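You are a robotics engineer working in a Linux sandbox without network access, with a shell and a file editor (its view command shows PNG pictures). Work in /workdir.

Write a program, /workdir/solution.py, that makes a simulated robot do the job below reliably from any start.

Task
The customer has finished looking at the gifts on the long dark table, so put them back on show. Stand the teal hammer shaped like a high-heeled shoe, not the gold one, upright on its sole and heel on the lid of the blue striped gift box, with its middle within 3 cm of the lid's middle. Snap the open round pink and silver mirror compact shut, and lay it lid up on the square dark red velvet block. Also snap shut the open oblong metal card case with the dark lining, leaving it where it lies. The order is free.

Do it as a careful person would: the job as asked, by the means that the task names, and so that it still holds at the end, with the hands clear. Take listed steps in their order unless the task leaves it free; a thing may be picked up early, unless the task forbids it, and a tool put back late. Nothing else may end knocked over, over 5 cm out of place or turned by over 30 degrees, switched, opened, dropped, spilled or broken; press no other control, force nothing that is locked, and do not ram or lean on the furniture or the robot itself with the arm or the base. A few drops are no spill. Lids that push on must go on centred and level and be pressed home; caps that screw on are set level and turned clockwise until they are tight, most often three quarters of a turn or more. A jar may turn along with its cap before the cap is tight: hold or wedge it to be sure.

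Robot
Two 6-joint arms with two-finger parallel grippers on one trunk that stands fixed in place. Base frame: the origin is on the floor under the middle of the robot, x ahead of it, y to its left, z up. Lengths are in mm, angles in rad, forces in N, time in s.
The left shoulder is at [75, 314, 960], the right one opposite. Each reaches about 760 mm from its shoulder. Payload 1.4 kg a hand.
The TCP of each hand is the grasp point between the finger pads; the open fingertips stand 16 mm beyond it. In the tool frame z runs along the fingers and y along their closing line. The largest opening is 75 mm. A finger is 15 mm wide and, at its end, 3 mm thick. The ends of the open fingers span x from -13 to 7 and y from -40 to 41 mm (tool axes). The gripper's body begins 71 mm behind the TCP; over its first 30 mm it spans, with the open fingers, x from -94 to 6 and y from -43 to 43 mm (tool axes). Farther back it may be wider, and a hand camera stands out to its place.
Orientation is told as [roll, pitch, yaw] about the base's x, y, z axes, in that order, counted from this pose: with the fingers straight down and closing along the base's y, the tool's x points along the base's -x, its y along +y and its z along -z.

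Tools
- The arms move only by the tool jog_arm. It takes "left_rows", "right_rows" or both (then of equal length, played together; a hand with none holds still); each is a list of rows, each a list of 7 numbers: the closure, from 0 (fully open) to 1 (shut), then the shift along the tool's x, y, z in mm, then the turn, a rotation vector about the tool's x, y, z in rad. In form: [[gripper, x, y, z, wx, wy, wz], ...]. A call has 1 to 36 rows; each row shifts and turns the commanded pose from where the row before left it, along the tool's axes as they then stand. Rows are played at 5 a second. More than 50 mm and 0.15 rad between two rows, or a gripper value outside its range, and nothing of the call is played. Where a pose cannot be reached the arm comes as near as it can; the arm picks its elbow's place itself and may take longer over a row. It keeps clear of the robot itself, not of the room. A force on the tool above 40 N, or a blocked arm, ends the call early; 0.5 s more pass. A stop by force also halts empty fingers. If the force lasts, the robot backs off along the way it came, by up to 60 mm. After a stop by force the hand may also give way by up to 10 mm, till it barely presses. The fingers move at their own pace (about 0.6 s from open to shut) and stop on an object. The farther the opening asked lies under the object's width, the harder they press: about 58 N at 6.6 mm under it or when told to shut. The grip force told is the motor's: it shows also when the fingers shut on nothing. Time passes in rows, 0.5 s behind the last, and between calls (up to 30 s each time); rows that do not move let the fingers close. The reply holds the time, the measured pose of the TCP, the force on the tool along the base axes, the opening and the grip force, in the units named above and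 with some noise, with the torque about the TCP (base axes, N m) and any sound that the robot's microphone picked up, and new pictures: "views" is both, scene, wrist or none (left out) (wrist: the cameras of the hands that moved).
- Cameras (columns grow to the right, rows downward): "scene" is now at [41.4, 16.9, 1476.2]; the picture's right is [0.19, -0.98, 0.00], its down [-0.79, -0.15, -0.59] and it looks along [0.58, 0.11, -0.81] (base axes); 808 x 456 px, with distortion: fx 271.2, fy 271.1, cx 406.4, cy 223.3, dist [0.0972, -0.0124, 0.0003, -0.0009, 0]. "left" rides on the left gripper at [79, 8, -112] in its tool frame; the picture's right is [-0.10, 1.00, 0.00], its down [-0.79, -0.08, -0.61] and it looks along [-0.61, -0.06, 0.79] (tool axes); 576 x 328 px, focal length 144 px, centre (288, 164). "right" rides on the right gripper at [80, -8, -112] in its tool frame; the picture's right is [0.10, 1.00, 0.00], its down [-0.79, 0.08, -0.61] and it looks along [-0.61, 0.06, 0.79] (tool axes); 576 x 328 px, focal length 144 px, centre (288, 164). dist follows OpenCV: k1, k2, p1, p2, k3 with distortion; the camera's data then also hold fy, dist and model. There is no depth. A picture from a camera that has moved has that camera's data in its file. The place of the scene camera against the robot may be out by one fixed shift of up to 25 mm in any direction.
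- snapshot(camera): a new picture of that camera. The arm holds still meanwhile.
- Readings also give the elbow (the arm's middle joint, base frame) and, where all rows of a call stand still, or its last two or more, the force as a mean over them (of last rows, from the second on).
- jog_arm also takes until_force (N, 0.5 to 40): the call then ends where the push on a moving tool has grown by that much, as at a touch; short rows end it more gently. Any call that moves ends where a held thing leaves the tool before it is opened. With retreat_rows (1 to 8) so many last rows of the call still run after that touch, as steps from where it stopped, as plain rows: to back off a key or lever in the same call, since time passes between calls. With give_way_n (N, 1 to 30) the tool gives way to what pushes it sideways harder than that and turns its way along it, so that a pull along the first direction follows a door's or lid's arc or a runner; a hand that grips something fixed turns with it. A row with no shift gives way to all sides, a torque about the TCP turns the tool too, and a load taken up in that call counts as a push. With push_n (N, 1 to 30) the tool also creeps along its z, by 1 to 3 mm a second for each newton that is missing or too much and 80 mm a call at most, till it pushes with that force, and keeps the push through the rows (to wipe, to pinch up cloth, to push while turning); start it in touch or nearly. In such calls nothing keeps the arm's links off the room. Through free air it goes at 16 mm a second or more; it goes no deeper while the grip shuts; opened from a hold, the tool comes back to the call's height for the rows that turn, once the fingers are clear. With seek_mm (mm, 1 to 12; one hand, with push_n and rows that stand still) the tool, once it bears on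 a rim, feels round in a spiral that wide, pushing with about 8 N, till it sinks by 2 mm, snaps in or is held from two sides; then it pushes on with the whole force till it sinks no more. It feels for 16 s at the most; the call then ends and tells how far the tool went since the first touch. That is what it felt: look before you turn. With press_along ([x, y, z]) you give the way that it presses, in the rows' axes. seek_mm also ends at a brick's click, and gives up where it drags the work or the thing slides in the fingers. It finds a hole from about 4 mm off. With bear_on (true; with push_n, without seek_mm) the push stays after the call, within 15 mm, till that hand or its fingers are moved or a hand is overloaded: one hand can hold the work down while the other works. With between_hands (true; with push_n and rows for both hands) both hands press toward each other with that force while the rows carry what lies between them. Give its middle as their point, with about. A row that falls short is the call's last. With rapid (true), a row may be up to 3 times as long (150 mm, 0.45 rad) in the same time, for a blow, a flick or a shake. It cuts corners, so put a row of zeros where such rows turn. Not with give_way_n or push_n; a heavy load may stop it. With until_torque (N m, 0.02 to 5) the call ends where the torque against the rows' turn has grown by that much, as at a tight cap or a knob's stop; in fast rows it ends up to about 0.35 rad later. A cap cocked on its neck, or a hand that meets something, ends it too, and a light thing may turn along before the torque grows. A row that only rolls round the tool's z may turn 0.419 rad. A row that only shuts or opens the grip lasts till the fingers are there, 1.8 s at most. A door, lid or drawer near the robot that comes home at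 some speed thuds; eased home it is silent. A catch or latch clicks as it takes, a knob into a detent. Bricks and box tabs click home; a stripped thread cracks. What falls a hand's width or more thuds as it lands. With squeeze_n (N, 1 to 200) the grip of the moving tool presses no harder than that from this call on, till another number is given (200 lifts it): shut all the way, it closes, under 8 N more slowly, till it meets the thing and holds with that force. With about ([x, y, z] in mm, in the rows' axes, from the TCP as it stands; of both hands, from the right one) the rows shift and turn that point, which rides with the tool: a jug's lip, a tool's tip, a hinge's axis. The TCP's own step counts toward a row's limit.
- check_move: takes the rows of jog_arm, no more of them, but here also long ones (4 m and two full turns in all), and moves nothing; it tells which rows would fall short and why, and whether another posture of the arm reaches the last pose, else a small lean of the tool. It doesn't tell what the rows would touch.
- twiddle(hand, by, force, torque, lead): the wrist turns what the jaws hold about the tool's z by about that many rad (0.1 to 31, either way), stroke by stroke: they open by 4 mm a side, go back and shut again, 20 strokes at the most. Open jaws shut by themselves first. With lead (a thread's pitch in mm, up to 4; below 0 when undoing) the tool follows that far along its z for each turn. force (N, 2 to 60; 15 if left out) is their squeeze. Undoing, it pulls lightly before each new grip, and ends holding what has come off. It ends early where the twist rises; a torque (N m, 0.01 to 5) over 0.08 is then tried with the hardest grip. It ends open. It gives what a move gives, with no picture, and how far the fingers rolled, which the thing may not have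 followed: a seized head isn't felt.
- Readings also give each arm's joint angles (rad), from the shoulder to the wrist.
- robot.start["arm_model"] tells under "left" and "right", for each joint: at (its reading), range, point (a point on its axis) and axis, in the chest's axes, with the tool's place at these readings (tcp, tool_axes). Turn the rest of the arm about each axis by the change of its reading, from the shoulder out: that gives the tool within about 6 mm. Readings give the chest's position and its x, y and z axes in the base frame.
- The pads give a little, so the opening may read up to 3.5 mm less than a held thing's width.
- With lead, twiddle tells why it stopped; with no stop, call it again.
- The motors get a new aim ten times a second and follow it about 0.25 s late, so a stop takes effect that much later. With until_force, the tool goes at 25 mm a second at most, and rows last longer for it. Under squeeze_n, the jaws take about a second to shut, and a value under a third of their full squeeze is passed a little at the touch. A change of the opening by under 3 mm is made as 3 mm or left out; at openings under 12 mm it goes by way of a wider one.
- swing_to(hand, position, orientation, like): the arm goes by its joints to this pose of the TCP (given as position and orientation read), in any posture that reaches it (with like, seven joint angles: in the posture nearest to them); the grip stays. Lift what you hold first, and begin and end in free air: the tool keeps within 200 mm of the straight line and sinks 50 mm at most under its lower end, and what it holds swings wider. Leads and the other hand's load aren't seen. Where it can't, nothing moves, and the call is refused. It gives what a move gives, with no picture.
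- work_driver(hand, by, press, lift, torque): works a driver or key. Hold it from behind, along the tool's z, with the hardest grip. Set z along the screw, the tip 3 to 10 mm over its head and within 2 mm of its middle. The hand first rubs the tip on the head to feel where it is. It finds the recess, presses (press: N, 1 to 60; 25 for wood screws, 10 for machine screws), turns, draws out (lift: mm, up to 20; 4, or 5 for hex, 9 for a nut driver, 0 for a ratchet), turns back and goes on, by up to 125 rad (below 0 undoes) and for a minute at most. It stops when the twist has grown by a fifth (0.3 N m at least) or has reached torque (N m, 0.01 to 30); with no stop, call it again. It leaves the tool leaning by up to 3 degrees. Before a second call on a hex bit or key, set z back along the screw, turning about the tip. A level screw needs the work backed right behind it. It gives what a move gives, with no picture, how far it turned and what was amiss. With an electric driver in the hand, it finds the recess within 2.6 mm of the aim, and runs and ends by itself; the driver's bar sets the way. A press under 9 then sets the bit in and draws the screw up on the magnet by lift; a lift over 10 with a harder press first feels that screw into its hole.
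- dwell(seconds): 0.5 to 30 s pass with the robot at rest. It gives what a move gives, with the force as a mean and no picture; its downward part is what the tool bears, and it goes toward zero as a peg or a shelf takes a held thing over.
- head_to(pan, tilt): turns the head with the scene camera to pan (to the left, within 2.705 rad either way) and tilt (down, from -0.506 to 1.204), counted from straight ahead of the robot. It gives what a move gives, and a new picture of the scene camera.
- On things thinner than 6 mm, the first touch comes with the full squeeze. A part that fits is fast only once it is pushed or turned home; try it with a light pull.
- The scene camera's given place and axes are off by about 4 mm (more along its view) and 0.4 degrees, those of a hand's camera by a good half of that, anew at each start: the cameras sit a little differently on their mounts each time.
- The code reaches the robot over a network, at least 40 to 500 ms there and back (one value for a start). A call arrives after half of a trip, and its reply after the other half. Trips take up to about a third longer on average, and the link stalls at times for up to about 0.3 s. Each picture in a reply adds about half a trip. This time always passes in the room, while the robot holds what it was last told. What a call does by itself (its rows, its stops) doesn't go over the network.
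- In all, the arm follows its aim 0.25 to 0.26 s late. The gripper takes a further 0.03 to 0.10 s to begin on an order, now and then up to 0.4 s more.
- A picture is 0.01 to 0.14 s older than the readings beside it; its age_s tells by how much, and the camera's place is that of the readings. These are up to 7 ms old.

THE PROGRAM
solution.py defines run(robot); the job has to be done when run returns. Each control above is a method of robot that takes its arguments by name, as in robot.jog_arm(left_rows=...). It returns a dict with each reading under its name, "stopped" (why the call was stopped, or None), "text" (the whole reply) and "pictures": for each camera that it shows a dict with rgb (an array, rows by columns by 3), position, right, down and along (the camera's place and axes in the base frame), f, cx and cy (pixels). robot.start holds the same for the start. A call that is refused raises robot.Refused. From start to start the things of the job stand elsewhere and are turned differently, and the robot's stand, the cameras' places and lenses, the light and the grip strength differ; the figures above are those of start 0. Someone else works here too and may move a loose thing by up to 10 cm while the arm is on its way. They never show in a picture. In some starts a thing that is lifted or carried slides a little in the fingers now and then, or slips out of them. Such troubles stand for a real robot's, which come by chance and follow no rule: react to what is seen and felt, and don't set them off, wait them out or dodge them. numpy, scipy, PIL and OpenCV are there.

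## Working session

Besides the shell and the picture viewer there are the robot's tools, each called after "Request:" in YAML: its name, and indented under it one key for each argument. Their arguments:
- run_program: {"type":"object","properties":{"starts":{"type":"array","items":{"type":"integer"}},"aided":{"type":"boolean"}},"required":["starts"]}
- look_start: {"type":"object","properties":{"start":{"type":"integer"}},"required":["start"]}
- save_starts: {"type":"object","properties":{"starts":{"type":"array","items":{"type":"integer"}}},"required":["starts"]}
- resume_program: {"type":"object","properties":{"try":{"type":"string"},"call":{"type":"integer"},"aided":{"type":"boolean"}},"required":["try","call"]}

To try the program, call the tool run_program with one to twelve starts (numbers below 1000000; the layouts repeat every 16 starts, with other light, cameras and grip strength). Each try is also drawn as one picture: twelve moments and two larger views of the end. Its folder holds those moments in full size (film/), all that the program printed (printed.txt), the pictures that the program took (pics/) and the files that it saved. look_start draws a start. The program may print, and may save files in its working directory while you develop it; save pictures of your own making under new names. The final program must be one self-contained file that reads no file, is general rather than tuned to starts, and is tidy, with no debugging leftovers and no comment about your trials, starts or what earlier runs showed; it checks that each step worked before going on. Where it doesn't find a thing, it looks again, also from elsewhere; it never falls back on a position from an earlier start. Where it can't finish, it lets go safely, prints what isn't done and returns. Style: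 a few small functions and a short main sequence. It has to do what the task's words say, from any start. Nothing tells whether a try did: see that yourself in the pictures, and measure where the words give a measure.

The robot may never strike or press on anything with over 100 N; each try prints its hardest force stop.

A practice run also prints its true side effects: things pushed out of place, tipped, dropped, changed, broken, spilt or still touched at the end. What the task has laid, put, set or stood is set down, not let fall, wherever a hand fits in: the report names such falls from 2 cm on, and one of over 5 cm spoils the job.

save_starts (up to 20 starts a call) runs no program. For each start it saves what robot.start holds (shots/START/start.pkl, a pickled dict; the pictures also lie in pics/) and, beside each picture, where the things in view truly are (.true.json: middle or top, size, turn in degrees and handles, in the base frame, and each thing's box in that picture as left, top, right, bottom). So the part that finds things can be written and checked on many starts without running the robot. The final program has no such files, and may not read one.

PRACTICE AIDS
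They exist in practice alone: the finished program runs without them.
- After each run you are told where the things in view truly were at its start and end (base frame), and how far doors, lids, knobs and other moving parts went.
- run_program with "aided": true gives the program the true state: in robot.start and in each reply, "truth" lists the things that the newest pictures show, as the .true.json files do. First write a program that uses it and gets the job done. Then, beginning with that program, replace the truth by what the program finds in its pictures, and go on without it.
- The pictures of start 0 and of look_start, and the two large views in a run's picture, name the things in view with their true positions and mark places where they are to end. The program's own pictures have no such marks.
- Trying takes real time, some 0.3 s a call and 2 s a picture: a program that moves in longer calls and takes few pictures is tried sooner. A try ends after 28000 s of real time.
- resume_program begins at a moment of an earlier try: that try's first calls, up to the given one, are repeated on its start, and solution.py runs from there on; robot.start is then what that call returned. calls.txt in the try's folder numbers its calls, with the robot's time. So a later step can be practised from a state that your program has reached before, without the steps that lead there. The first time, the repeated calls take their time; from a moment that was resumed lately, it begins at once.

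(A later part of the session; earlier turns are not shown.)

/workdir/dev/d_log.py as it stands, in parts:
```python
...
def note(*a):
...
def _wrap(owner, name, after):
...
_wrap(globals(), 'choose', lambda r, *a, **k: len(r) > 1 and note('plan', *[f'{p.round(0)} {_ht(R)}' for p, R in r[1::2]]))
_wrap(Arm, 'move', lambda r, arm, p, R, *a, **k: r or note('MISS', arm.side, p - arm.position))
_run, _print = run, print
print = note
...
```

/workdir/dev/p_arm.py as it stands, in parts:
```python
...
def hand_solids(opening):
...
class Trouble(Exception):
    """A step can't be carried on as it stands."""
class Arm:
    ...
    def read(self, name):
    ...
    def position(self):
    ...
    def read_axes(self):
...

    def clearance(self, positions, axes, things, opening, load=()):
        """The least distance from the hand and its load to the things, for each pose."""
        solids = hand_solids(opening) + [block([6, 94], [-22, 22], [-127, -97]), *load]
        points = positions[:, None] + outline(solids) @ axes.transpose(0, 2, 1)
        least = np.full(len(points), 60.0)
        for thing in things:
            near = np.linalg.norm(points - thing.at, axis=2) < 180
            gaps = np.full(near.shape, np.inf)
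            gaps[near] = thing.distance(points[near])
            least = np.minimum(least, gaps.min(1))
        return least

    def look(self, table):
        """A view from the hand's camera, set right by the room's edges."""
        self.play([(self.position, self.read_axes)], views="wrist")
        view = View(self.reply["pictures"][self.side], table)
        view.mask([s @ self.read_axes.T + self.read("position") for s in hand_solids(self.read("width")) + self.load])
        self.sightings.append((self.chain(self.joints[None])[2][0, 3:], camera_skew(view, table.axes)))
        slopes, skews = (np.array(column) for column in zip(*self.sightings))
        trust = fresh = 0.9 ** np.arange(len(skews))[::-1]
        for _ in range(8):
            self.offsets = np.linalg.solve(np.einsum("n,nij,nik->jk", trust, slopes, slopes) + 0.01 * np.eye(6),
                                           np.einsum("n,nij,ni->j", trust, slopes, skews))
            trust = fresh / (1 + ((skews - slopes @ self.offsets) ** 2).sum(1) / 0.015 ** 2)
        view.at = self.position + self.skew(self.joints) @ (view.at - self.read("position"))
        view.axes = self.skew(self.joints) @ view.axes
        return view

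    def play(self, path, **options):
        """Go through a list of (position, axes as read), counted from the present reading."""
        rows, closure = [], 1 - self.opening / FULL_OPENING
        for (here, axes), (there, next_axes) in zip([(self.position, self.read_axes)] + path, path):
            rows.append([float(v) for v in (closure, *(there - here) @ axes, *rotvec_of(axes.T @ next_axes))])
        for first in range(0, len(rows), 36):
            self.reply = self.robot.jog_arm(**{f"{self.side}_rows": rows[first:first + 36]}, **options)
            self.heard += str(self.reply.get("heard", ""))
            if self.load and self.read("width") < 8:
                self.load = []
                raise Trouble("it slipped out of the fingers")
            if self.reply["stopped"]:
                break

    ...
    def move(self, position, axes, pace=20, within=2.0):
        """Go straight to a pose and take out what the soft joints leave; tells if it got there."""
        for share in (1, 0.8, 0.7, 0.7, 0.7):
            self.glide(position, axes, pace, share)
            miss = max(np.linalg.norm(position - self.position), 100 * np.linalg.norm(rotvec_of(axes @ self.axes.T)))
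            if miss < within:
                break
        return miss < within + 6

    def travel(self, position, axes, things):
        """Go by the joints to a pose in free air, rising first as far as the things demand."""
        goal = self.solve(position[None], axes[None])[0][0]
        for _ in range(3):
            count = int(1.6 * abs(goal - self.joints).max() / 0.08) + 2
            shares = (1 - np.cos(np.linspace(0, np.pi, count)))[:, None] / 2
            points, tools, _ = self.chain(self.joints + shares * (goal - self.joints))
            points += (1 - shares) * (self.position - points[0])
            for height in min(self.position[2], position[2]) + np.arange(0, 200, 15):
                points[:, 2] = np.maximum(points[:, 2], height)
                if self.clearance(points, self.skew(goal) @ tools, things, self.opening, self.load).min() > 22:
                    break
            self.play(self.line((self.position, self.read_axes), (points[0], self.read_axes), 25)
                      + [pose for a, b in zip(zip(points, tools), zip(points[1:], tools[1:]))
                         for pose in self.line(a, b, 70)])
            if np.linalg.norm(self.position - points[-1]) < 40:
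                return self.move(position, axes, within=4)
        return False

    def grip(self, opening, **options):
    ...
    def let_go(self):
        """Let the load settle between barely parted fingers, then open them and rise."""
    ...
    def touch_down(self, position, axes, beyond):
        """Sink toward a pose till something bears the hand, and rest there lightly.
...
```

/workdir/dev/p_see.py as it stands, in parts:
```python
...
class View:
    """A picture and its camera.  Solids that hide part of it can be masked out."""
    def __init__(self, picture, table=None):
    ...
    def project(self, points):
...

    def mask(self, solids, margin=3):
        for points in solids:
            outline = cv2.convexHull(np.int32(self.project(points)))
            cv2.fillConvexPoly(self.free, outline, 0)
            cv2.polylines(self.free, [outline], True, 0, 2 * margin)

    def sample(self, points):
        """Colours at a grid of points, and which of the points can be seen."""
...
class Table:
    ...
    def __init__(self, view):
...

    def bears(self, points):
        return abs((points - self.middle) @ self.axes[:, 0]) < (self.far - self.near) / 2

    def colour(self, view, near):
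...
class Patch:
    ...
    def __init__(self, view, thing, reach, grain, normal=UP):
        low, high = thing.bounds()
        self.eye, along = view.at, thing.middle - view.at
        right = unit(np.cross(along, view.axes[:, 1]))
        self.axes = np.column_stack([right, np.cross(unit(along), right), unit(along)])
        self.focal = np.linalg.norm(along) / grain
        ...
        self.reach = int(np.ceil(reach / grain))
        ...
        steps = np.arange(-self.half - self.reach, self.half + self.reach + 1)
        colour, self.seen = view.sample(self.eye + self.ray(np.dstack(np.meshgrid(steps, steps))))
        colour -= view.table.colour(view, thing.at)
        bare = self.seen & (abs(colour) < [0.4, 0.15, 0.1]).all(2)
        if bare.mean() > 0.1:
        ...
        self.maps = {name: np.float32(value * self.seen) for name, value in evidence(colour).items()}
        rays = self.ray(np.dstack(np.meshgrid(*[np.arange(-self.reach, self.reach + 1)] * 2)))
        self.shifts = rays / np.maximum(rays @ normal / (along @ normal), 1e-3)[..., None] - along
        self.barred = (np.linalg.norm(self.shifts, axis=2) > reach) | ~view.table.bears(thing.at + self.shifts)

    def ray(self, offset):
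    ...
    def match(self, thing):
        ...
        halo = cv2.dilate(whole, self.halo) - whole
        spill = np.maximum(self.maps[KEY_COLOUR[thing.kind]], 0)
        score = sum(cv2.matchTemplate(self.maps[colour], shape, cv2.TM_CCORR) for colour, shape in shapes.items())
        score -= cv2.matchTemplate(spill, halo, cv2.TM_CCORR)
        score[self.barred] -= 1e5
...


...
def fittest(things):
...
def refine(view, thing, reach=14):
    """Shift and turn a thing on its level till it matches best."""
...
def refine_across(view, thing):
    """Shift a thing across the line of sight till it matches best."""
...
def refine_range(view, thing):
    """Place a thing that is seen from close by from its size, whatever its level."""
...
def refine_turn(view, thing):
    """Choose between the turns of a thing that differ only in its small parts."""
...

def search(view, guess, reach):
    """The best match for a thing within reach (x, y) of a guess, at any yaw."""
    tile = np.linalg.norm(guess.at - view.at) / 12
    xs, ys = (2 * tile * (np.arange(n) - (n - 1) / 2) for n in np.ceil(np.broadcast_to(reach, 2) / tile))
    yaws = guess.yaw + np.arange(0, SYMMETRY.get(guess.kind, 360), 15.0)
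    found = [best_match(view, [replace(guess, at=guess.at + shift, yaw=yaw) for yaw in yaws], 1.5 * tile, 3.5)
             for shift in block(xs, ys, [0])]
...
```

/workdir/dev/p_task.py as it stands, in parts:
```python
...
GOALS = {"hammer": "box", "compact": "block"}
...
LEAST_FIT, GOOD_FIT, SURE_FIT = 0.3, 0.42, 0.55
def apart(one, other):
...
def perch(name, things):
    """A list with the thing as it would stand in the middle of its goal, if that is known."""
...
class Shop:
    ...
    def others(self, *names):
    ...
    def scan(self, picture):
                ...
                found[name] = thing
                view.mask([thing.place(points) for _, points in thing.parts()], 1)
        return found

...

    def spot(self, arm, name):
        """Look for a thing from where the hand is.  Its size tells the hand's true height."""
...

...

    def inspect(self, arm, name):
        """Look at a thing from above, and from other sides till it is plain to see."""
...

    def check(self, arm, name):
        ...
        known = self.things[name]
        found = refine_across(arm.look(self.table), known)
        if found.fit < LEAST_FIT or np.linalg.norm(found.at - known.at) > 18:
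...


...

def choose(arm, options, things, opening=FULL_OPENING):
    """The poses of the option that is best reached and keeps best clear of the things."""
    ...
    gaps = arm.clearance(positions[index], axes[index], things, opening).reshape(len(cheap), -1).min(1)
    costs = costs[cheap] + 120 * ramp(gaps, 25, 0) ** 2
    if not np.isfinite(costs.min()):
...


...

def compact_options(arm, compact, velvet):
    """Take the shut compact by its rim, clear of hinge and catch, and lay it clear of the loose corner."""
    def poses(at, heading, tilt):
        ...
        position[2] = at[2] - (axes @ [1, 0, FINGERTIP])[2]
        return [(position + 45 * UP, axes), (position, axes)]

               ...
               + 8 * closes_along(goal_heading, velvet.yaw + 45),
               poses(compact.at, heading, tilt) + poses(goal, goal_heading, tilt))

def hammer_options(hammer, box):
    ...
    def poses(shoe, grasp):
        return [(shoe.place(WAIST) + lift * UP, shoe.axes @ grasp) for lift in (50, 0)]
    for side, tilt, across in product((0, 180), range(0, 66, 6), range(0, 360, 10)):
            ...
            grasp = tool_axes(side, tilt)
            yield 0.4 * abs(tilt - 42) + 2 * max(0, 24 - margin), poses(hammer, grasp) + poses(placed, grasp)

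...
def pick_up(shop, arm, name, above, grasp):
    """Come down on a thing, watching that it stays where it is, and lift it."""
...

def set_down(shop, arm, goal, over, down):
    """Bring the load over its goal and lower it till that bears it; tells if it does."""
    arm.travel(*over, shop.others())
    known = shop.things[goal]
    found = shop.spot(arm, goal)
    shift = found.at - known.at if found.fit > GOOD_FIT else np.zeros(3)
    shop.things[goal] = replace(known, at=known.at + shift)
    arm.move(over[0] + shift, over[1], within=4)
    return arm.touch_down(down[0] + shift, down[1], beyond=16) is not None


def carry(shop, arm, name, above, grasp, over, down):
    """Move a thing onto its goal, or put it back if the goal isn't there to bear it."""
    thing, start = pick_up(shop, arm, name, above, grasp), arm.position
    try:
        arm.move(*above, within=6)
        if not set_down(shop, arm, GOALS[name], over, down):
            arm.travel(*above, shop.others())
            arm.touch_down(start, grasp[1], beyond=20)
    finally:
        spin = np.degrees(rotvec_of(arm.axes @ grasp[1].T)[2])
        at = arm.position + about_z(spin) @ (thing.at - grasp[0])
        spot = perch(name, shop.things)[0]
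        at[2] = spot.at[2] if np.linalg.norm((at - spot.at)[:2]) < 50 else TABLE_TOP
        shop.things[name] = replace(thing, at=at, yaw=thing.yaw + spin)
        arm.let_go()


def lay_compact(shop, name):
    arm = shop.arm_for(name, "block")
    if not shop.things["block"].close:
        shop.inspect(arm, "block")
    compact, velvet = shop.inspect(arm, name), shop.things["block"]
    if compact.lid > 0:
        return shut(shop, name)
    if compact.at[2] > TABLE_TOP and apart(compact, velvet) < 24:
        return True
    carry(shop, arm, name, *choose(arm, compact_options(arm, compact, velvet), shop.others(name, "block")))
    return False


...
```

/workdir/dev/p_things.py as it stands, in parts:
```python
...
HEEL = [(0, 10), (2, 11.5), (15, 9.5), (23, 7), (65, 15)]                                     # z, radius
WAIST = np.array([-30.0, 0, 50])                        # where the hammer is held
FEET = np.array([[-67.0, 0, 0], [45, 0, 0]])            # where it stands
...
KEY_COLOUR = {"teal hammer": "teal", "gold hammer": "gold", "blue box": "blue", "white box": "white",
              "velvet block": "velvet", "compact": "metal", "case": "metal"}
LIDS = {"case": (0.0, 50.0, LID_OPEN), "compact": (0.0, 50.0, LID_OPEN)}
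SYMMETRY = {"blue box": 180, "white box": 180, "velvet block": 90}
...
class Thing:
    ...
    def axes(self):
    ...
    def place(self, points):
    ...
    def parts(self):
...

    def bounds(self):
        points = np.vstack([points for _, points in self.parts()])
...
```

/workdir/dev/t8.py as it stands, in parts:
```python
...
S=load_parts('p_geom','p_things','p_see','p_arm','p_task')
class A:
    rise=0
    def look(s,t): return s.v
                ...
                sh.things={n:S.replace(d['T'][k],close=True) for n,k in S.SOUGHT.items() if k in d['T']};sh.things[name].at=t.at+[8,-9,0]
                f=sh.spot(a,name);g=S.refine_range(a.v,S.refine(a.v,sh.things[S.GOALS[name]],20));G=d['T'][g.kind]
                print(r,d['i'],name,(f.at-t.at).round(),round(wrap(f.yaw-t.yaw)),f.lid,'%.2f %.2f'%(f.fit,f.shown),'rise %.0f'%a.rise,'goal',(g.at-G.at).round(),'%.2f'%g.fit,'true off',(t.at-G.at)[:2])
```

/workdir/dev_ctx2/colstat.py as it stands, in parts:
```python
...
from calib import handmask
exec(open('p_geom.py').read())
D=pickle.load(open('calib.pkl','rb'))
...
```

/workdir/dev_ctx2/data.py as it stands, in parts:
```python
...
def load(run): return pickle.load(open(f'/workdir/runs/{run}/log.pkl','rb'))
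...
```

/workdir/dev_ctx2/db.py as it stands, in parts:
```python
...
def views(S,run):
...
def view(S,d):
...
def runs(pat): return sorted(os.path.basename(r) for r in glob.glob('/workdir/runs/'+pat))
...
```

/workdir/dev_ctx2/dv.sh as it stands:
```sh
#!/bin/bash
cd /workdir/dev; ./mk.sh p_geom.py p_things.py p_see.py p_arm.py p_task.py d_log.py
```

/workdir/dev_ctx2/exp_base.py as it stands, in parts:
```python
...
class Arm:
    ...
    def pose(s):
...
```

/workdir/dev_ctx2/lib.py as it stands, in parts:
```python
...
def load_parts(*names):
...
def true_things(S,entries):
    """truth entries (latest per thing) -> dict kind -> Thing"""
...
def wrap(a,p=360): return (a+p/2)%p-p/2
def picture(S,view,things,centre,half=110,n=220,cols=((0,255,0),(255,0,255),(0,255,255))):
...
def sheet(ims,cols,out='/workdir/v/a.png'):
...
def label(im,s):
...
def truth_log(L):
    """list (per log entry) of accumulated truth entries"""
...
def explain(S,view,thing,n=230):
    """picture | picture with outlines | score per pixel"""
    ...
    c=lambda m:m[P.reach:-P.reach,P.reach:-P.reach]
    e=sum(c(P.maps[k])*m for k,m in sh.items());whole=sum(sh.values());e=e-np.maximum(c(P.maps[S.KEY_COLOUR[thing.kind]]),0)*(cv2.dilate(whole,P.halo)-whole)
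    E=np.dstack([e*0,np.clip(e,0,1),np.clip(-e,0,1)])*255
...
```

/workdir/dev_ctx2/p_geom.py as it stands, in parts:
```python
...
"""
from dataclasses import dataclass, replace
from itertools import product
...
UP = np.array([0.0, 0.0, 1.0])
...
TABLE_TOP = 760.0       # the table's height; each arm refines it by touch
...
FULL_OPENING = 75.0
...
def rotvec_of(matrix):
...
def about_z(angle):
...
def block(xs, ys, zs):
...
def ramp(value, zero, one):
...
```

View /workdir/v/a.png

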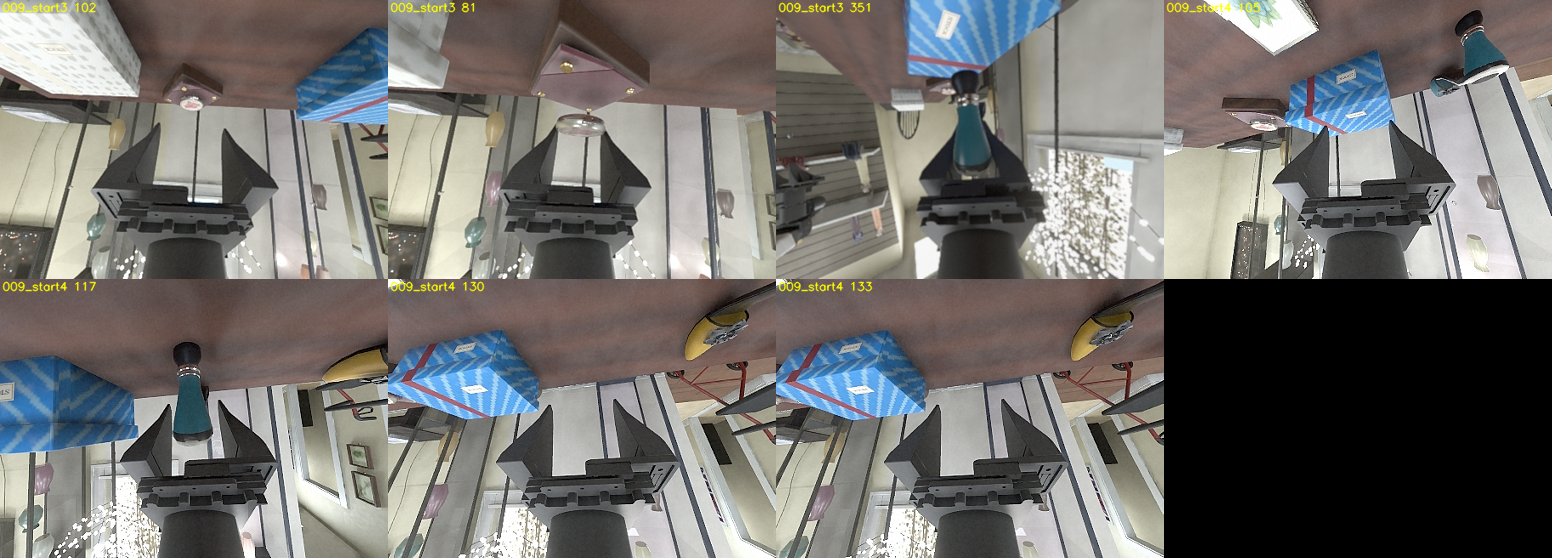

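```bash
cd /workdir/dev && cat > inh.py <<'E'
import db;from lib import *
from scipy.spatial.transform import Rotation as Rot
for r in [x for p in sys.argv[1:] for x in db.runs(p)]:
    L=load(r);print(r);last=None
    for i,(n,k,o) in enumerate(L):
        for side in('left','right'):
            if side+'_rows' not in k: continue
            w=o[side+'_width'];p=np.array(o[side+'_position']);R=Rot.from_euler('xyz',o[side+'_orientation']).as_matrix()@np.diag([-1,1,-1])
            if 10<w<56 and o[side+'_finger_force']>20:
                if last is None or abs(w-last)>.35: print('   ',i,'w',w,'z',p[2],'t',o['time'])
                last=w
            else: last=None
            for t in o.get('truth',[]):
                if t['name'] in('shoe hammer','mirror compact') and np.linalg.norm(t['centre']-p)<52 and side in o.get('pictures',{}):
                    print('   ',i,t['name'][:4],'w',w,'z',p[2],'in tool',((t['centre']-p)@R).round(),'tilt',t['tilt'],'foot',t['foot_top_z'],'t',o['time'])
E
python3 inh.py 007_start1 008_start0 008_start3 008_start4 '009_start[247]' | cut -c1-120
```

```text
007_start1
    74 mirr w 74.5 z 780.1 in tool [ 5. -2. 16.] tilt 0 foot [760.0, 766.0] t 143.2
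    75 w 52.7 z 780.0 t 145.9
    78 mirr w 52.7 z 819.0 in tool [ 5. -7. 17.] tilt 1 foot [797.0, 805.0] t 148.9
    81 mirr w 52.7 z 851.5 in tool [ 5. -3. 16.] tilt 1 foot [831.0, 838.0] t 154.4
    89 mirr w 52.7 z 809.7 in tool [ 4. -5. 16.] tilt 0 foot [790.0, 797.0] t 161.6
    109 shoe w 57.5 z 811.1 in tool [-16.   2.  30.] tilt 0 foot [760.0, 836.0] t 207.2
    110 w 27.2 z 810.7 t 208.9
    113 shoe w 27.2 z 860.3 in tool [-16.   2.  30.] tilt 1 foot [807.0, 886.0] t 212.1
    116 shoe w 27.2 z 934.2 in tool [-15.  -1.  32.] tilt 1 foot [880.0, 959.0] t 221.2
    125 shoe w 27.2 z 884.9 in tool [-16.  -2.  32.] tilt 0 foot [833.0, 909.0] t 229.3
008_start0
    90 mirr w 74.6 z 776.9 in tool [ 4.  0. 15.] tilt 0 foot [760.0, 766.0] t 200.1
    91 w 52.1 z 777.7 t 202.2
    94 mirr w 52.1 z 816.8 in tool [ 6. -0. 14.] tilt 0 foot [798.0, 806.0] t 206.3
    98 mirr w 52.1 z 847.6 in tool [ 7. -2. 14.] tilt 0 foot [828.0, 835.0] t 215.7
    107 mirr w 52.1 z 810.0 in tool [ 7. -2. 16.] tilt 2 foot [790.0, 798.0] t 227.4
    135 shoe w 57.8 z 811.2 in tool [-17.  -5.  30.] tilt 0 foot [760.0, 836.0] t 303.1
    136 w 27.4 z 811.3 t 305.3
    137 w 26.4 z 836.0 t 307.2
    140 shoe w 26.4 z 860.8 in tool [-15.  -6.  35.] tilt 9 foot [791.0, 893.0] t 310.7
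    143 shoe w 26.4 z 936.7 in tool [-15.   1.  32.] tilt 9 foot [868.0, 971.0] t 319.7
    153 shoe w 26.4 z 896.7 in tool [-12.  -0.  34.] tilt 5 foot [832.0, 922.0] t 332.8
008_start3
    167 mirr w 74.9 z 771.7 in tool [ 0. -1. 12.] tilt 0 foot [760.0, 766.0] t 298.5
    187 mirr w 75.1 z 771.6 in tool [ 1.  2. 11.] tilt 0 foot [760.0, 766.0] t 333.2
    206 mirr w 74.9 z 771.7 in tool [-1. -0. 13.] tilt 0 foot [760.0, 766.0] t 366.7
    225 mirr w 74.9 z 771.9 in tool [ 3. -1.  9.] tilt 0 foot [760.0, 766.0] t 400.2
    226 w 52.4 z 772.0 t 402.2
    230 mirr w 0.0 z 814.3 in tool [36. -2. 37.] tilt 0 foot [760.0, 767.0] t 407.4
    248 shoe w 57.6 z 811.4 in tool [-3. -1. 31.] tilt 0 foot [760.0, 836.0] t 450.5
    259 shoe w 57.6 z 812.3 in tool [-2. -1. 32.] tilt 0 foot [760.0, 836.0] t 468.8
    260 w 27.4 z 811.9 t 470.7
    265 shoe w 27.4 z 860.2 in tool [-0.  2. 32.] tilt 1 foot [805.0, 884.0] t 476.8
008_start4
    151 mirr w 74.5 z 785.4 in tool [27. -2.  8.] tilt 0 foot [760.0, 766.0] t 285.9
    152 w 52.1 z 785.9 t 288.1
    155 mirr w 52.1 z 816.9 in tool [26.  0. 10.] tilt 1 foot [790.0, 797.0] t 292.0
    156 w 51.7 z 859.4 t 299.3
    159 mirr w 51.7 z 847.6 in tool [26. -4. 14.] tilt 1 foot [816.0, 824.0] t 302.7
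    168 mirr w 51.7 z 821.5 in tool [26. -4. 14.] tilt 1 foot [790.0, 798.0] t 314.7
    193 shoe w 58.1 z 818.8 in tool [ 9.  1. 29.] tilt 0 foot [760.0, 836.0] t 376.1
    194 w 25.8 z 819.1 t 378.4
    200 shoe w 25.8 z 858.0 in tool [12.  1. 29.] tilt 2 foot [793.0, 874.0] t 386.7
    203 shoe w 25.8 z 935.5 in tool [11.  2. 23.] tilt 1 foot [874.0, 955.0] t 397.0
    212 shoe w 25.8 z 892.2 in tool [11.  2. 25.] tilt 0 foot [833.0, 910.0] t 409.3
009_start2
    65 mirr w 72.0 z 792.7 in tool [ 8.  1. 29.] tilt 0 foot [760.0, 766.0] t 145.5
    74 w 52.7 z 773.4 t 155.4
    79 mirr w 52.7 z 843.7 in tool [ 1. -2. 12.] tilt 1 foot [828.0, 836.0] t 165.9
    113 shoe w 58.4 z 821.9 in tool [ 3. -4. 34.] tilt 0 foot [760.0, 836.0] t 231.9
    115 shoe w 58.4 z 801.9 in tool [-12.  -3.  21.] tilt 0 foot [760.0, 836.0] t 234.1
    117 w 27.3 z 799.3 t 236.8
    123 shoe w 27.3 z 928.7 in tool [-12.  -3.  22.] tilt 1 foot [885.0, 963.0] t 250.6
009_start4
    67 mirr w 71.8 z 808.4 in tool [28. -1. 36.] tilt 0 foot [760.0, 766.0] t 170.2
    77 w 52.8 z 787.1 t 183.2
    82 mirr w 52.8 z 861.9 in tool [12.  1. 23.] tilt 1 foot [832.0, 840.0] t 195.0
    117 shoe w 57.4 z 815.7 in tool [-5.  3. 34.] tilt 0 foot [760.0, 836.0] t 272.2
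    120 w 27.7 z 816.8 t 276.4
009_start7
    75 mirr w 74.5 z 799.2 in tool [26. -2. 25.] tilt 0 foot [760.0, 766.0] t 203.3
    86 w 52.4 z 782.6 t 217.4
    102 mirr w 72.0 z 798.6 in tool [20. -9. 31.] tilt 0 foot [760.0, 766.0] t 249.3
    112 w 52.6 z 781.3 t 261.3
    122 mirr w 52.6 z 838.3 in tool [11. -2. 16.] tilt 2 foot [815.0, 824.0] t 277.2
    158 shoe w 57.7 z 829.7 in tool [-5.  5. 46.] tilt 0 foot [760.0, 836.0] t 350.9
    160 shoe w 57.7 z 806.2 in tool [-19.   6.  27.] tilt 0 foot [760.0, 836.0] t 353.4
    163 w 27.7 z 805.3 t 357.1
    178 shoe w 58.0 z 827.1 in tool [-6.  5. 43.] tilt 0 foot [760.0, 836.0] t 386.1
    180 shoe w 58.0 z 804.8 in tool [-19.   7.  25.] tilt 0 foot [760.0, 836.0] t 388.6
    186 w 27.7 z 804.5 t 395.7
    193 shoe w 27.4 z 931.6 in tool [-18.  -2.  25.] tilt 1 foot [885.0, 964.0] t 409.5
```

```bash
cd /workdir/dev && cat > x3.py <<'E'
# x3.py run:idx:kind ... explain sheets from truth-started refine
import db;from lib import *
S=load_parts('p_geom','p_things','p_see','p_arm')
ims=[]
for a in sys.argv[1:]:
    r,i,kind=a.split(':');d=[d for d in db.views(S,r) if d['i']==int(i)][0];v=db.view(S,d);t=d['T'][kind]
    f=S.refine(v,t,25)
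    if kind!='compact': f=S.refine_range(v,f)
    ims.append(label(explain(S,v,f,170),f'{r} {i} fit {f.fit:.2f} sh {f.shown:.2f} {(f.at-t.at).round()} {wrap(f.yaw-t.yaw):.0f}'))
sheet(ims,3)
E
python3 x3.py 009_start3:102:compact "009_start3:351:blue box" "009_start4:105:blue box" 008_start0:115:compact "009_start3:379:teal hammer" "009_start7:193:blue box" && python3 -c "
from lib import *
L=load('009_start4');print(L[121][1]);print(L[121][2]['text'][:900])"
```

```text
{'left_rows': [[1.0, -5.250331459311808, 0.49275343316508635, -4.553487670228752, 4.5875475806755104e-05, 0.00018980615310509083, -0.0002355009434315621], [1.0, -12.673614369980879, 1.186122790561335, -10.99555188505003, 0.00011075319587298493, 0.00045823258904822994, -0.0005685495715841346], [1.0, -12.669246464539373, 1.1777003325407525, -11.001489248169817, 0.0001107531958729856, 0.0004582325890480667, -0.0005685495715841364], [1.0, -5.245961355035444, 0.4843315110269929, -4.559424173112381, 4.5875475806755856e-05, 0.00018980615310506082, -0.0002355009434315604], [1.0, 0.0, 0.0, 0.0, 0.0, 0.0, 0.0]]}
time: 278.2
left_position: [639.4, 260.6, 821.9]
left_orientation: [0.007, -0.784, 0.009]
left_force: [-1.1, 0.2, -4.7]
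left_moment: [0.06, -0.09, 0.02]
left_width: 27.7
left_finger_force: 56.1
left_joint angles: [0.084, 0.843, 0.0, 1.429, 0.089, 1.642, 0.066]
left_elbow: [276.0, 281.9, 1135.9]
right_position: [149.3, -597.7, 1030.2]
right_orientation: [-0.004, -0.291, -1.243]
right_force: [0.0, -0.9, -0.3]
right_moment: [0.0, -0.01, 0.03]
right_width: 74.9
right_finger_force: 0.0
right_joint angles: [-1.278, 0.063, 0.0, 1.552, 1.237, 1.564, -0.035]
right_elbow: [71.1, -335.0, 1222.9]
left joints allow a turn about the tool's z of: [2.094, -1.92]
chest position: [0.0, -0.1, 960.0]
chest axes: [[1.0, 0.0, -0.0001], [0.0, 1.0, 0.0], [0.0001, 0.0, 1.0]]
head pan, tilt: [0.099, 0.951]
```

View /workdir/v/a.png

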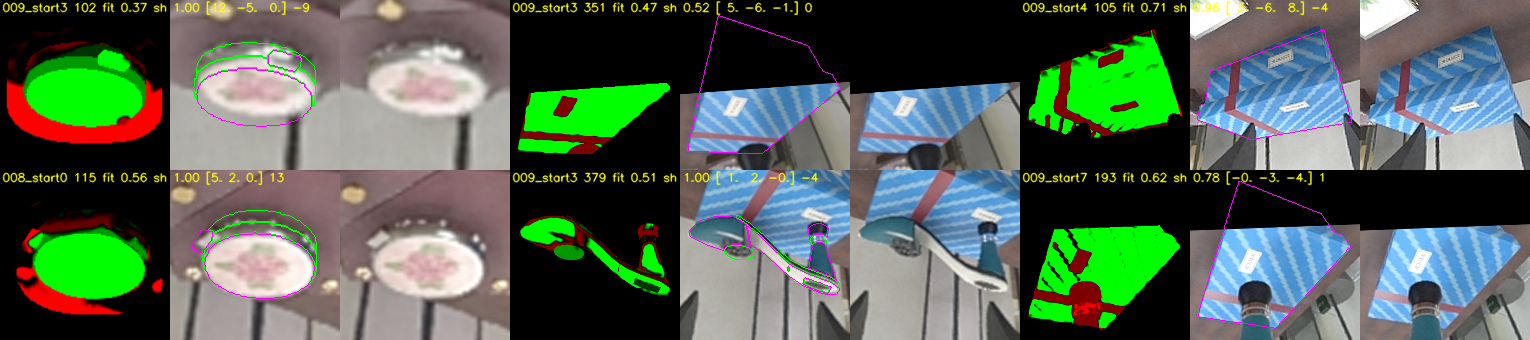

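```bash
cd /workdir/dev && cat > mv.py <<'E'
import db;from lib import *
S=load_parts('p_geom','p_things')
for r in [x for p in sys.argv[1:] for x in db.runs(p)]:
    if not os.path.exists(f'../runs/{r}/log.pkl'): continue
    L=load(r);TL=truth_log(L);T=[true_things(S,t) for t in TL];P={}
    for i in range(1,len(T)):
        for k,t in T[i].items():
            p=T[i-1].get(k)
            if p is not None and np.linalg.norm(t.at-p.at)>25 and abs(t.at[2]-760)<1 and abs(p.at[2]-760)<1:
                seen=[j for j in range(i) if L[j][2].get('truth')][-1]
                d=lambda j:min([np.linalg.norm(np.array(L[j][2][s+'_position'])-p.middle) for s in('left','right') if s+'_position' in L[j][2]] or [0])
                print(r,k,'between',seen,i,(t.at-p.at)[:2],'turn',wrap(t.yaw-p.yaw),'hand dist',[int(d(j)) for j in range(seen,i+1)])
E
python3 mv.py '00*'
```

```text
003_start0 compact between 6 7 [63.  2.] turn 73.0 hand dist [41, 50]
005_start11 teal hammer between 16 17 [-56.  32.] turn -14.0 hand dist [113, 92]
005_start11 teal hammer between 17 18 [-26.  15.] turn -3.0 hand dist [114, 105]
008_start3 compact between 109 110 [-42.  14.] turn 0.0 hand dist [60, 14]
008_start6 compact between 18 19 [-20. -44.] turn 28.0 hand dist [64, 19]
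009_start7 velvet block between 65 66 [-23. -90.] turn -3.0 hand dist [116, 315]
```

```bash
cd /workdir/dev && python3 - <<'E'
s=open('p_see.py').read()
s=s.replace('''    def bears(self, points):
        return abs((points - self.middle) @ self.axes[:, 0]) < (self.far - self.near) / 2
''','''    def inside(self, points):
        """How far the points lie from the nearer edge; below zero off the table."""
        return (self.far - self.near) / 2 - abs((points - self.middle) @ self.axes[:, 0])
''')
s=s.replace("| ~view.table.bears(thing.at + self.shifts)","| (view.table.inside(thing.at + self.shifts) < 0)")
s=s.replace('''        colour, self.seen = view.sample(self.eye + self.ray(np.dstack(np.meshgrid(steps, steps))))
''','''        rays = self.ray(np.dstack(np.meshgrid(steps, steps)))
        colour, self.seen = view.sample(self.eye + rays)
''')
s=s.replace('''        rays = self.ray(np.dstack(np.meshgrid(*[np.arange(-self.reach, self.reach + 1)] * 2)))
''','''        ground = self.eye + rays * (TABLE_TOP - self.eye[2]) / np.minimum(rays[..., 2:], -1e-3)
        self.spill = np.maximum(self.maps[KEY_COLOUR[thing.kind]], 0) * (view.table.inside(ground) > 5)
        rays = rays[self.half:-self.half, self.half:-self.half]
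''')
s=s.replace('''        spill = np.maximum(self.maps[KEY_COLOUR[thing.kind]], 0)
        score =''','''        score =''')
s=s.replace("cv2.matchTemplate(spill, halo","cv2.matchTemplate(self.spill, halo")
s=s.replace('''def search(view, guess, reach):
    """The best match for a thing within reach (x, y) of a guess, at any yaw."""''','''def search(view, guess, reach, swivel=180):
    """The best match for a thing within reach (x, y) of a guess, and within swivel of its yaw."""''')
s=s.replace('''    yaws = guess.yaw + np.arange(0, SYMMETRY.get(guess.kind, 360), 15.0)
''','''    swivel = min(swivel, SYMMETRY.get(guess.kind, 360) / 2)
    yaws = guess.yaw + np.arange(-swivel, swivel + 1, 15.0)
''')
s=s.replace('''    def mask(self, solids, margin=3):
        for points in solids:
            outline = cv2.convexHull(np.int32(self.project(points)))
            cv2.fillConvexPoly(self.free, outline, 0)
            cv2.polylines(self.free, [outline], True, 0, 2 * margin)
''','''    def without(self, solids, margin=3):
        """The view with convex solids masked out."""
        view = copy(self)
        view.free = self.free.copy()
        for points in solids:
            if ((points - self.at) @ self.axes[:, 2]).min() > 1:
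                outline = cv2.convexHull(np.int32(self.project(points)))
                cv2.fillConvexPoly(view.free, outline, 0)
                cv2.polylines(view.free, [outline], True, 0, 2 * margin)
        return view
''')
open('p_see.py','w').write(s)
s=open('p_geom.py').read()
s=s.replace("from dataclasses","from copy import copy\nfrom dataclasses")
open('p_geom.py','w').write(s)
s=open('p_things.py').read()
s=s.replace("WAIST = np.array([-30.0, 0, 50])","WAIST = np.array([-33.0, 0, 45])")
s=s.replace('''    def bounds(self):''','''    def solids(self):
        return [self.place(points) for _, points in self.parts()]

    def bounds(self):''')
open('p_things.py','w').write(s)
s=open('p_arm.py').read()
s=s.replace('''        view = View(self.reply["pictures"][self.side], table)
        view.mask([s @ self.read_axes.T + self.read("position") for s in hand_solids(self.read("width")) + self.load])
''','''        solids = [s @ self.read_axes.T + self.read("position") for s in hand_solids(self.read("width")) + self.load]
        view = View(self.reply["pictures"][self.side], table).without(solids)
''')
s=s.replace("def clearance(self, positions, axes, things, opening, load=()):","def clearance(self, positions, axes, things, opening):")
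s=s.replace("[-127, -97]), *load]","[-127, -97]), *self.load]")
s=s.replace('''np.arange(0, 200, 15):''','''np.arange(0, 200, 10):''').replace("things, self.opening, self.load).min() > 22","things, self.opening).min() > 20")
s=s.replace('''        """Go straight to a pose and take out what the soft joints leave; tells if it got there."""''','''        """Go straight to a pose and take out what the soft joints leave."""''')
s=s.replace('''            if miss < within:
                break
        return miss < within + 6
''','''            if miss < within or self.reply["stopped"]:
                break
        if miss > within + 10:
            raise Trouble("the hand can't get there")
''')
s=s.replace('''                return self.move(position, axes, within=4)
        return False
''','''                return self.move(position, axes, within=4)
        raise Trouble("the arm can't get there")
''')
open('p_arm.py','w').write(s)

s=open('p_task.py').read()
s=s.replace("view.mask([thing.place(points) for _, points in thing.parts()], 1)","view = view.without(thing.solids(), 1)")
a=s.index('    def spot(self');b=s.index('    def inspect(self')
s=s[:a]+'''    def look(self, arm, name):
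        """A view from the hand, without the pale things that could be taken for the named one."""
        pale = [thing for thing in self.others(name) if KEY_COLOUR[thing.kind] in ("metal", "white")]
        return arm.look(self.table).without([solid for thing in pale for solid in thing.solids()])

    def spot(self, arm, name):
        """Look for a thing from where the hand is, first where it was last and then round about."""
        view, guess = self.look(arm, name), self.things[name]
        swivel = 30 if name == "box" else 180

        def find(place, reach):
            return fittest(search(view, replace(place, lid=lid), reach, swivel) for lid in LIDS.get(place.kind, [0.0]))
        found = find(guess, 30)
        if found.fit < SURE_FIT or apart(found, guess) > 30:
            found = fittest([found, find(replace(guess, at=np.r_[guess.at[:2], TABLE_TOP]), 130)]
                            + [find(spot, 70) for spot in perch(name, self.things) if apart(spot, guess) < 200])
        if found.fit > GOOD_FIT and found.shown > 0.8 and name != "compact":
            found = arm.gauge_height(view, found)
        found = refine_turn(view, found)
        if found.fit > LEAST_FIT:
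            self.things[name] = replace(found, close=True)
            self.spot_neighbours(view.without(found.solids(), 1), name)
        return found

    def spot_neighbours(self, view, name):
        """Place the things round one, its goal above all, by the same picture."""
        for other, thing in self.things.items():
            gap = apart(thing, self.things[name])
            if other != name and (gap < 60 if thing.close else gap < 200):
                better = refine(view, thing, 14 if thing.close else 30)
                if better.fit > GOOD_FIT and better.shown > 0.6:
                    self.things[other] = better

'''+s[b:]
s=s.replace("found = refine_across(arm.look(self.table), known)","found = refine_across(self.look(arm, name), known)")
s=s.replace("def choose(arm, options, things, opening=FULL_OPENING):","def choose(arm, options, things, opening=FULL_OPENING, room=25):").replace("ramp(gaps, 25, 0)","ramp(gaps, room, 0)")
s=s.replace("return [(position + 45 * UP, axes), (position, axes)]","return position, axes")
s=s.replace("poses(compact.at, heading, tilt) + poses(goal, goal_heading, tilt))","carrying(poses(compact.at, heading, tilt), poses(goal, goal_heading, tilt)))")
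s=s.replace("return [(shoe.place(WAIST) + lift * UP, shoe.axes @ grasp) for lift in (50, 0)]","return shoe.place(WAIST), shoe.axes @ grasp")
s=s.replace("yield 0.4 * abs(tilt - 42) + 2 * max(0, 24 - margin), poses(hammer, grasp) + poses(placed, grasp)","yield 0.4 * abs(tilt - 36) + 2 * max(0, 24 - margin), carrying(poses(hammer, grasp), poses(placed, grasp))")
s=s.replace('''def compact_options(''','''def raised(pose, height):
    return pose[0] + height * UP, pose[1]


def carrying(grasp, down):
    return [raised(grasp, 50), grasp, raised(down, 26), down]


def haven_options(table, thing, lifted):
    """Low ways to a place inside the table's edges, where a load can be raised safely."""
    for shift in block(range(-120, 121, 20), range(-120, 121, 20), [0]):
        yield (0.1 * np.linalg.norm(shift) + 0.6 * max(0, 150 - table.inside(thing.at + shift)),
               [(lifted[0] + share * shift, lifted[1]) for share in (0.4, 0.7, 1)])


def compact_options(''')
a=s.index('def set_down');b=s.index('def lay_compact')
s=s[:a]+'''def set_down(shop, arm, goal, over, down):
    """Bring the load over its goal, wherever that is by now, and lower it till it is borne."""
    planned = shop.things[goal]
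    arm.travel(*over, shop.others())
    for _ in range(3):
        known, found = shop.things[goal], shop.spot(arm, goal)
        if found.fit < GOOD_FIT or (found.shown < 0.8 and apart(found, known) < 25):
            found = shop.things[goal] = known
        arm.move(over[0] + found.at - planned.at, over[1], within=4)
        if apart(found, known) < 15:
            if arm.touch_down(down[0] + found.at - planned.at, down[1], beyond=16) is not None:
                return
            break
    del shop.things[goal]
    raise Trouble(f"the {goal} isn't where it was")


def carry(shop, arm, name, above, grasp, over, down):
    """Move a thing onto its goal.  If that fails while it is still held, put it back."""
    thing, spot, start = pick_up(shop, arm, name, above, grasp), perch(name, shop.things)[0], arm.position
    try:
        lifted = start + 22 * UP, grasp[1]
        arm.move(*lifted, within=6)
        if thing.at[2] == TABLE_TOP:
            arm.move(*choose(arm, haven_options(shop.table, thing, lifted), shop.others(), arm.read("width"), 55)[-1], within=6)
        set_down(shop, arm, GOALS[name], over, down)
    except Trouble:
        if arm.load:
            arm.travel(start + max(50, arm.position[2] - start[2] + 20) * UP, grasp[1], shop.others())
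            arm.touch_down(start, grasp[1], beyond=20)
        raise
    finally:
        spin = np.degrees(rotvec_of(arm.axes @ grasp[1].T)[2])
        thing = replace(thing, at=arm.position + about_z(spin) @ (thing.at - grasp[0]), yaw=thing.yaw + spin)
        spot = (perch(name, shop.things) + [spot])[0]
        thing.at[2] = spot.at[2] if apart(thing, spot) < 50 else TABLE_TOP
        shop.things[name] = thing
        arm.let_go()


'''+s[b:]
open('p_task.py','w').write(s)
s=open('p_arm.py').read()
s=s.replace('''    def play(self''','''    def gauge_height(self, view, thing):
        """Learn the hand's true height from how large a thing looks; gives the thing's place by that."""
        ranged = refine_range(view, thing)
        error = ranged.at[2] - thing.at[2]
        if abs(self.rise - error) > 22:
            return thing
        self.rise -= error
        view.at[2] -= error
        return replace(ranged, at=np.r_[ranged.at[:2], thing.at[2]])

    def play(self''')
open('p_arm.py','w').write(s)
s=open('d_log.py').read()
s=s.replace("_wrap(Arm, 'move', lambda r, arm, p, R, *a, **k: r or note('MISS', arm.side, p - arm.position))","_wrap(Arm, 'move', lambda r, arm, p, R, *a, **k: np.linalg.norm(p - arm.position) < 8 or note('MISS', arm.side, p - arm.position))")
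open('d_log.py','w').write(s)
s=open('lib.py').read()
s=s.replace("e=e-np.maximum(c(P.maps[S.KEY_COLOUR[thing.kind]]),0)*","e=e-c(P.spill)*")
open('lib.py','w').write(s)
s=open('t8.py').read()
s=s.replace("class A:\n    rise=0","class A(S.Arm):\n    rise=0\n    def __init__(s): pass")
s=s.replace("g=S.refine_range(a.v,S.refine(a.v,sh.things[S.GOALS[name]],20))","g=sh.things[S.GOALS[name]]")
open('t8.py','w').write(s)
E
(python3 t8.py '00[789]*' > /tmp/a.txt & python3 t7.py '00[89]*' > /tmp/b.txt; wait); cat /tmp/a.txt; cut -c1-230 /tmp/b.txt
```

```text
007_start1 92 compact [6. 2. 0.] 2 0.0 0.90 1.00 rise 0 goal [5. 0. 0.] 0.55 true off [ 2. -6.]
007_start1 128 hammer [ 3. -2.  0.] 0 0.0 0.54 0.92 rise 9 goal [0. 0. 0.] 0.00 true off [  7. -11.]
008_start0 112 compact [  77. -112.    0.] -90 50.0 1.00 1.00 rise 0 goal [0. 0. 0.] 0.00 true off [9. 1.]
008_start0 115 compact [ 76. -81.   0.] -80 50.0 1.00 1.00 rise 0 goal [0. 0. 0.] 0.00 true off [9. 1.]
008_start0 118 compact [  77. -102.    0.] -64 100.0 0.93 1.00 rise 0 goal [0. 0. 0.] 0.00 true off [9. 1.]
008_start0 159 hammer [ 1. -5.  0.] -1 0.0 0.51 1.00 rise -2 goal [ 2. -6.  0.] 0.70 true off [ 16. -21.]
008_start2 173 compact [-1.  1.  0.] 0 0.0 0.86 1.00 rise 0 goal [-2.  0.  0.] 0.50 true off [-2. -2.]
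008_start4 173 compact [20. 11.  0.] 82 0.0 0.86 1.00 rise 0 goal [7. 6. 0.] 0.63 true off [ 5. -1.]
008_start4 218 hammer [ 2. -4.  0.] 0 0.0 0.60 1.00 rise -7 goal [ 2. -7.  0.] 0.73 true off [ 17. -13.]
008_start6 92 compact [14. -0.  0.] -4 0.0 0.82 1.00 rise 0 goal [5. 1. 0.] 0.56 true off [-1. -3.]
008_start6 95 compact [10. -3.  0.] 0 0.0 0.90 1.00 rise 0 goal [ 5. -2.  0.] 0.57 true off [-1. -3.]
008_start6 135 hammer [ 6. -3.  0.] 0 0.0 0.58 1.00 rise -4 goal [ 7. -5.  0.] 0.72 true off [ 13. -11.]
009_start2 96 compact [-2.  1.  0.] -1 0.0 0.85 1.00 rise 0 goal [-1.  0.  0.] 0.57 true off [10.  4.]
009_start2 139 hammer [13.  4.  0.] 0 0.0 0.62 1.00 rise 10 goal [15.  1.  0.] 0.75 true off [ 7. -5.]
009_start3 102 compact [78. 46.  0.] 26 50.0 1.00 1.00 rise 0 goal [0. 0. 0.] 0.00 true off [5. 2.]
009_start3 113 compact [ 28. -27.   0.] -145 50.0 1.00 1.00 rise 0 goal [0. 0. 0.] 0.00 true off [5. 2.]
009_start3 119 compact [ 32. -88.   0.] 48 0.0 1.00 1.00 rise 0 goal [0. 0. 0.] 0.00 true off [5. 2.]
009_start3 155 compact [90. 30.  0.] 22 50.0 1.00 1.00 rise 0 goal [0. 0. 0.] 0.00 true off [5. 2.]
009_start3 166 compact [38.  6.  0.] -17 0.0 1.00 1.00 rise 0 goal [0. 0. 0.] 0.00 true off [5. 2.]
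009_start3 172 compact [45. 15.  0.] -139 50.0 1.00 1.00 rise 0 goal [0. 0. 0.] 0.00 true off [5. 2.]
009_start3 200 compact [31.  9.  0.] -152 100.0 1.00 1.00 rise 0 goal [0. 0. 0.] 0.00 true off [5. 2.]
009_start3 206 compact [ 34. -90.   0.] 1 0.0 1.00 1.00 rise 0 goal [0. 0. 0.] 0.00 true off [5. 2.]
009_start3 232 compact [ 47. -10.   0.] 10 0.0 1.00 1.00 rise 0 goal [0. 0. 0.] 0.00 true off [5. 2.]
009_start3 238 compact [ 10. -93.   0.] 45 0.0 1.00 1.00 rise 0 goal [0. 0. 0.] 0.00 true off [5. 2.]
009_start3 266 compact [33. 15.  0.] -144 50.0 1.00 1.00 rise 0 goal [0. 0. 0.] 0.00 true off [5. 2.]
009_start3 272 compact [45. 14.  0.] -139 50.0 1.00 1.00 rise 0 goal [0. 0. 0.] 0.00 true off [5. 2.]
009_start3 299 compact [ 41. -43.   0.] -150 50.0 1.00 1.00 rise 0 goal [0. 0. 0.] 0.00 true off [5. 2.]
009_start3 305 compact [ 43. -49.   0.] -146 50.0 1.00 1.00 rise 0 goal [0. 0. 0.] 0.00 true off [5. 2.]
009_start3 379 hammer [124. -63. -73.] -177 0.0 0.59 1.00 rise -20 goal [0. 0. 0.] 0.00 true off [ 23. -15.]
009_start4 98 compact [19. 14.  0.] 172 0.0 0.85 1.00 rise 0 goal [ 6. 10.  0.] 0.60 true off [ 6. -8.]
009_start7 141 compact [100.  76.   0.] 32 0.0 1.00 1.00 rise 0 goal [0. 0. 0.] 0.00 true off [8. 6.]
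009_start7 210 hammer [-0. -1.  0.] 0 0.0 0.56 1.00 rise 3 goal [ 1. -4.  0.] 0.65 true off [-1. -8.]Traceback (most recent call last):
  File "/workdir/dev/t7.py", line 9, in <module>
    sh.latched={k for k in("case","compact") if T[k].lid==0};t0=time.time();F=sh.scan(p)
                                                                              ~~~~~~~^^^
  File "/workdir/dev/p_task.py", line 56, in scan
    + [search(View(picture, self.table), spot, 50) for spot in perch(name, self.things | found)])
                                                                           ^^^^^^^^^^^
AttributeError: 'Shop' object has no attribute 'things'
```

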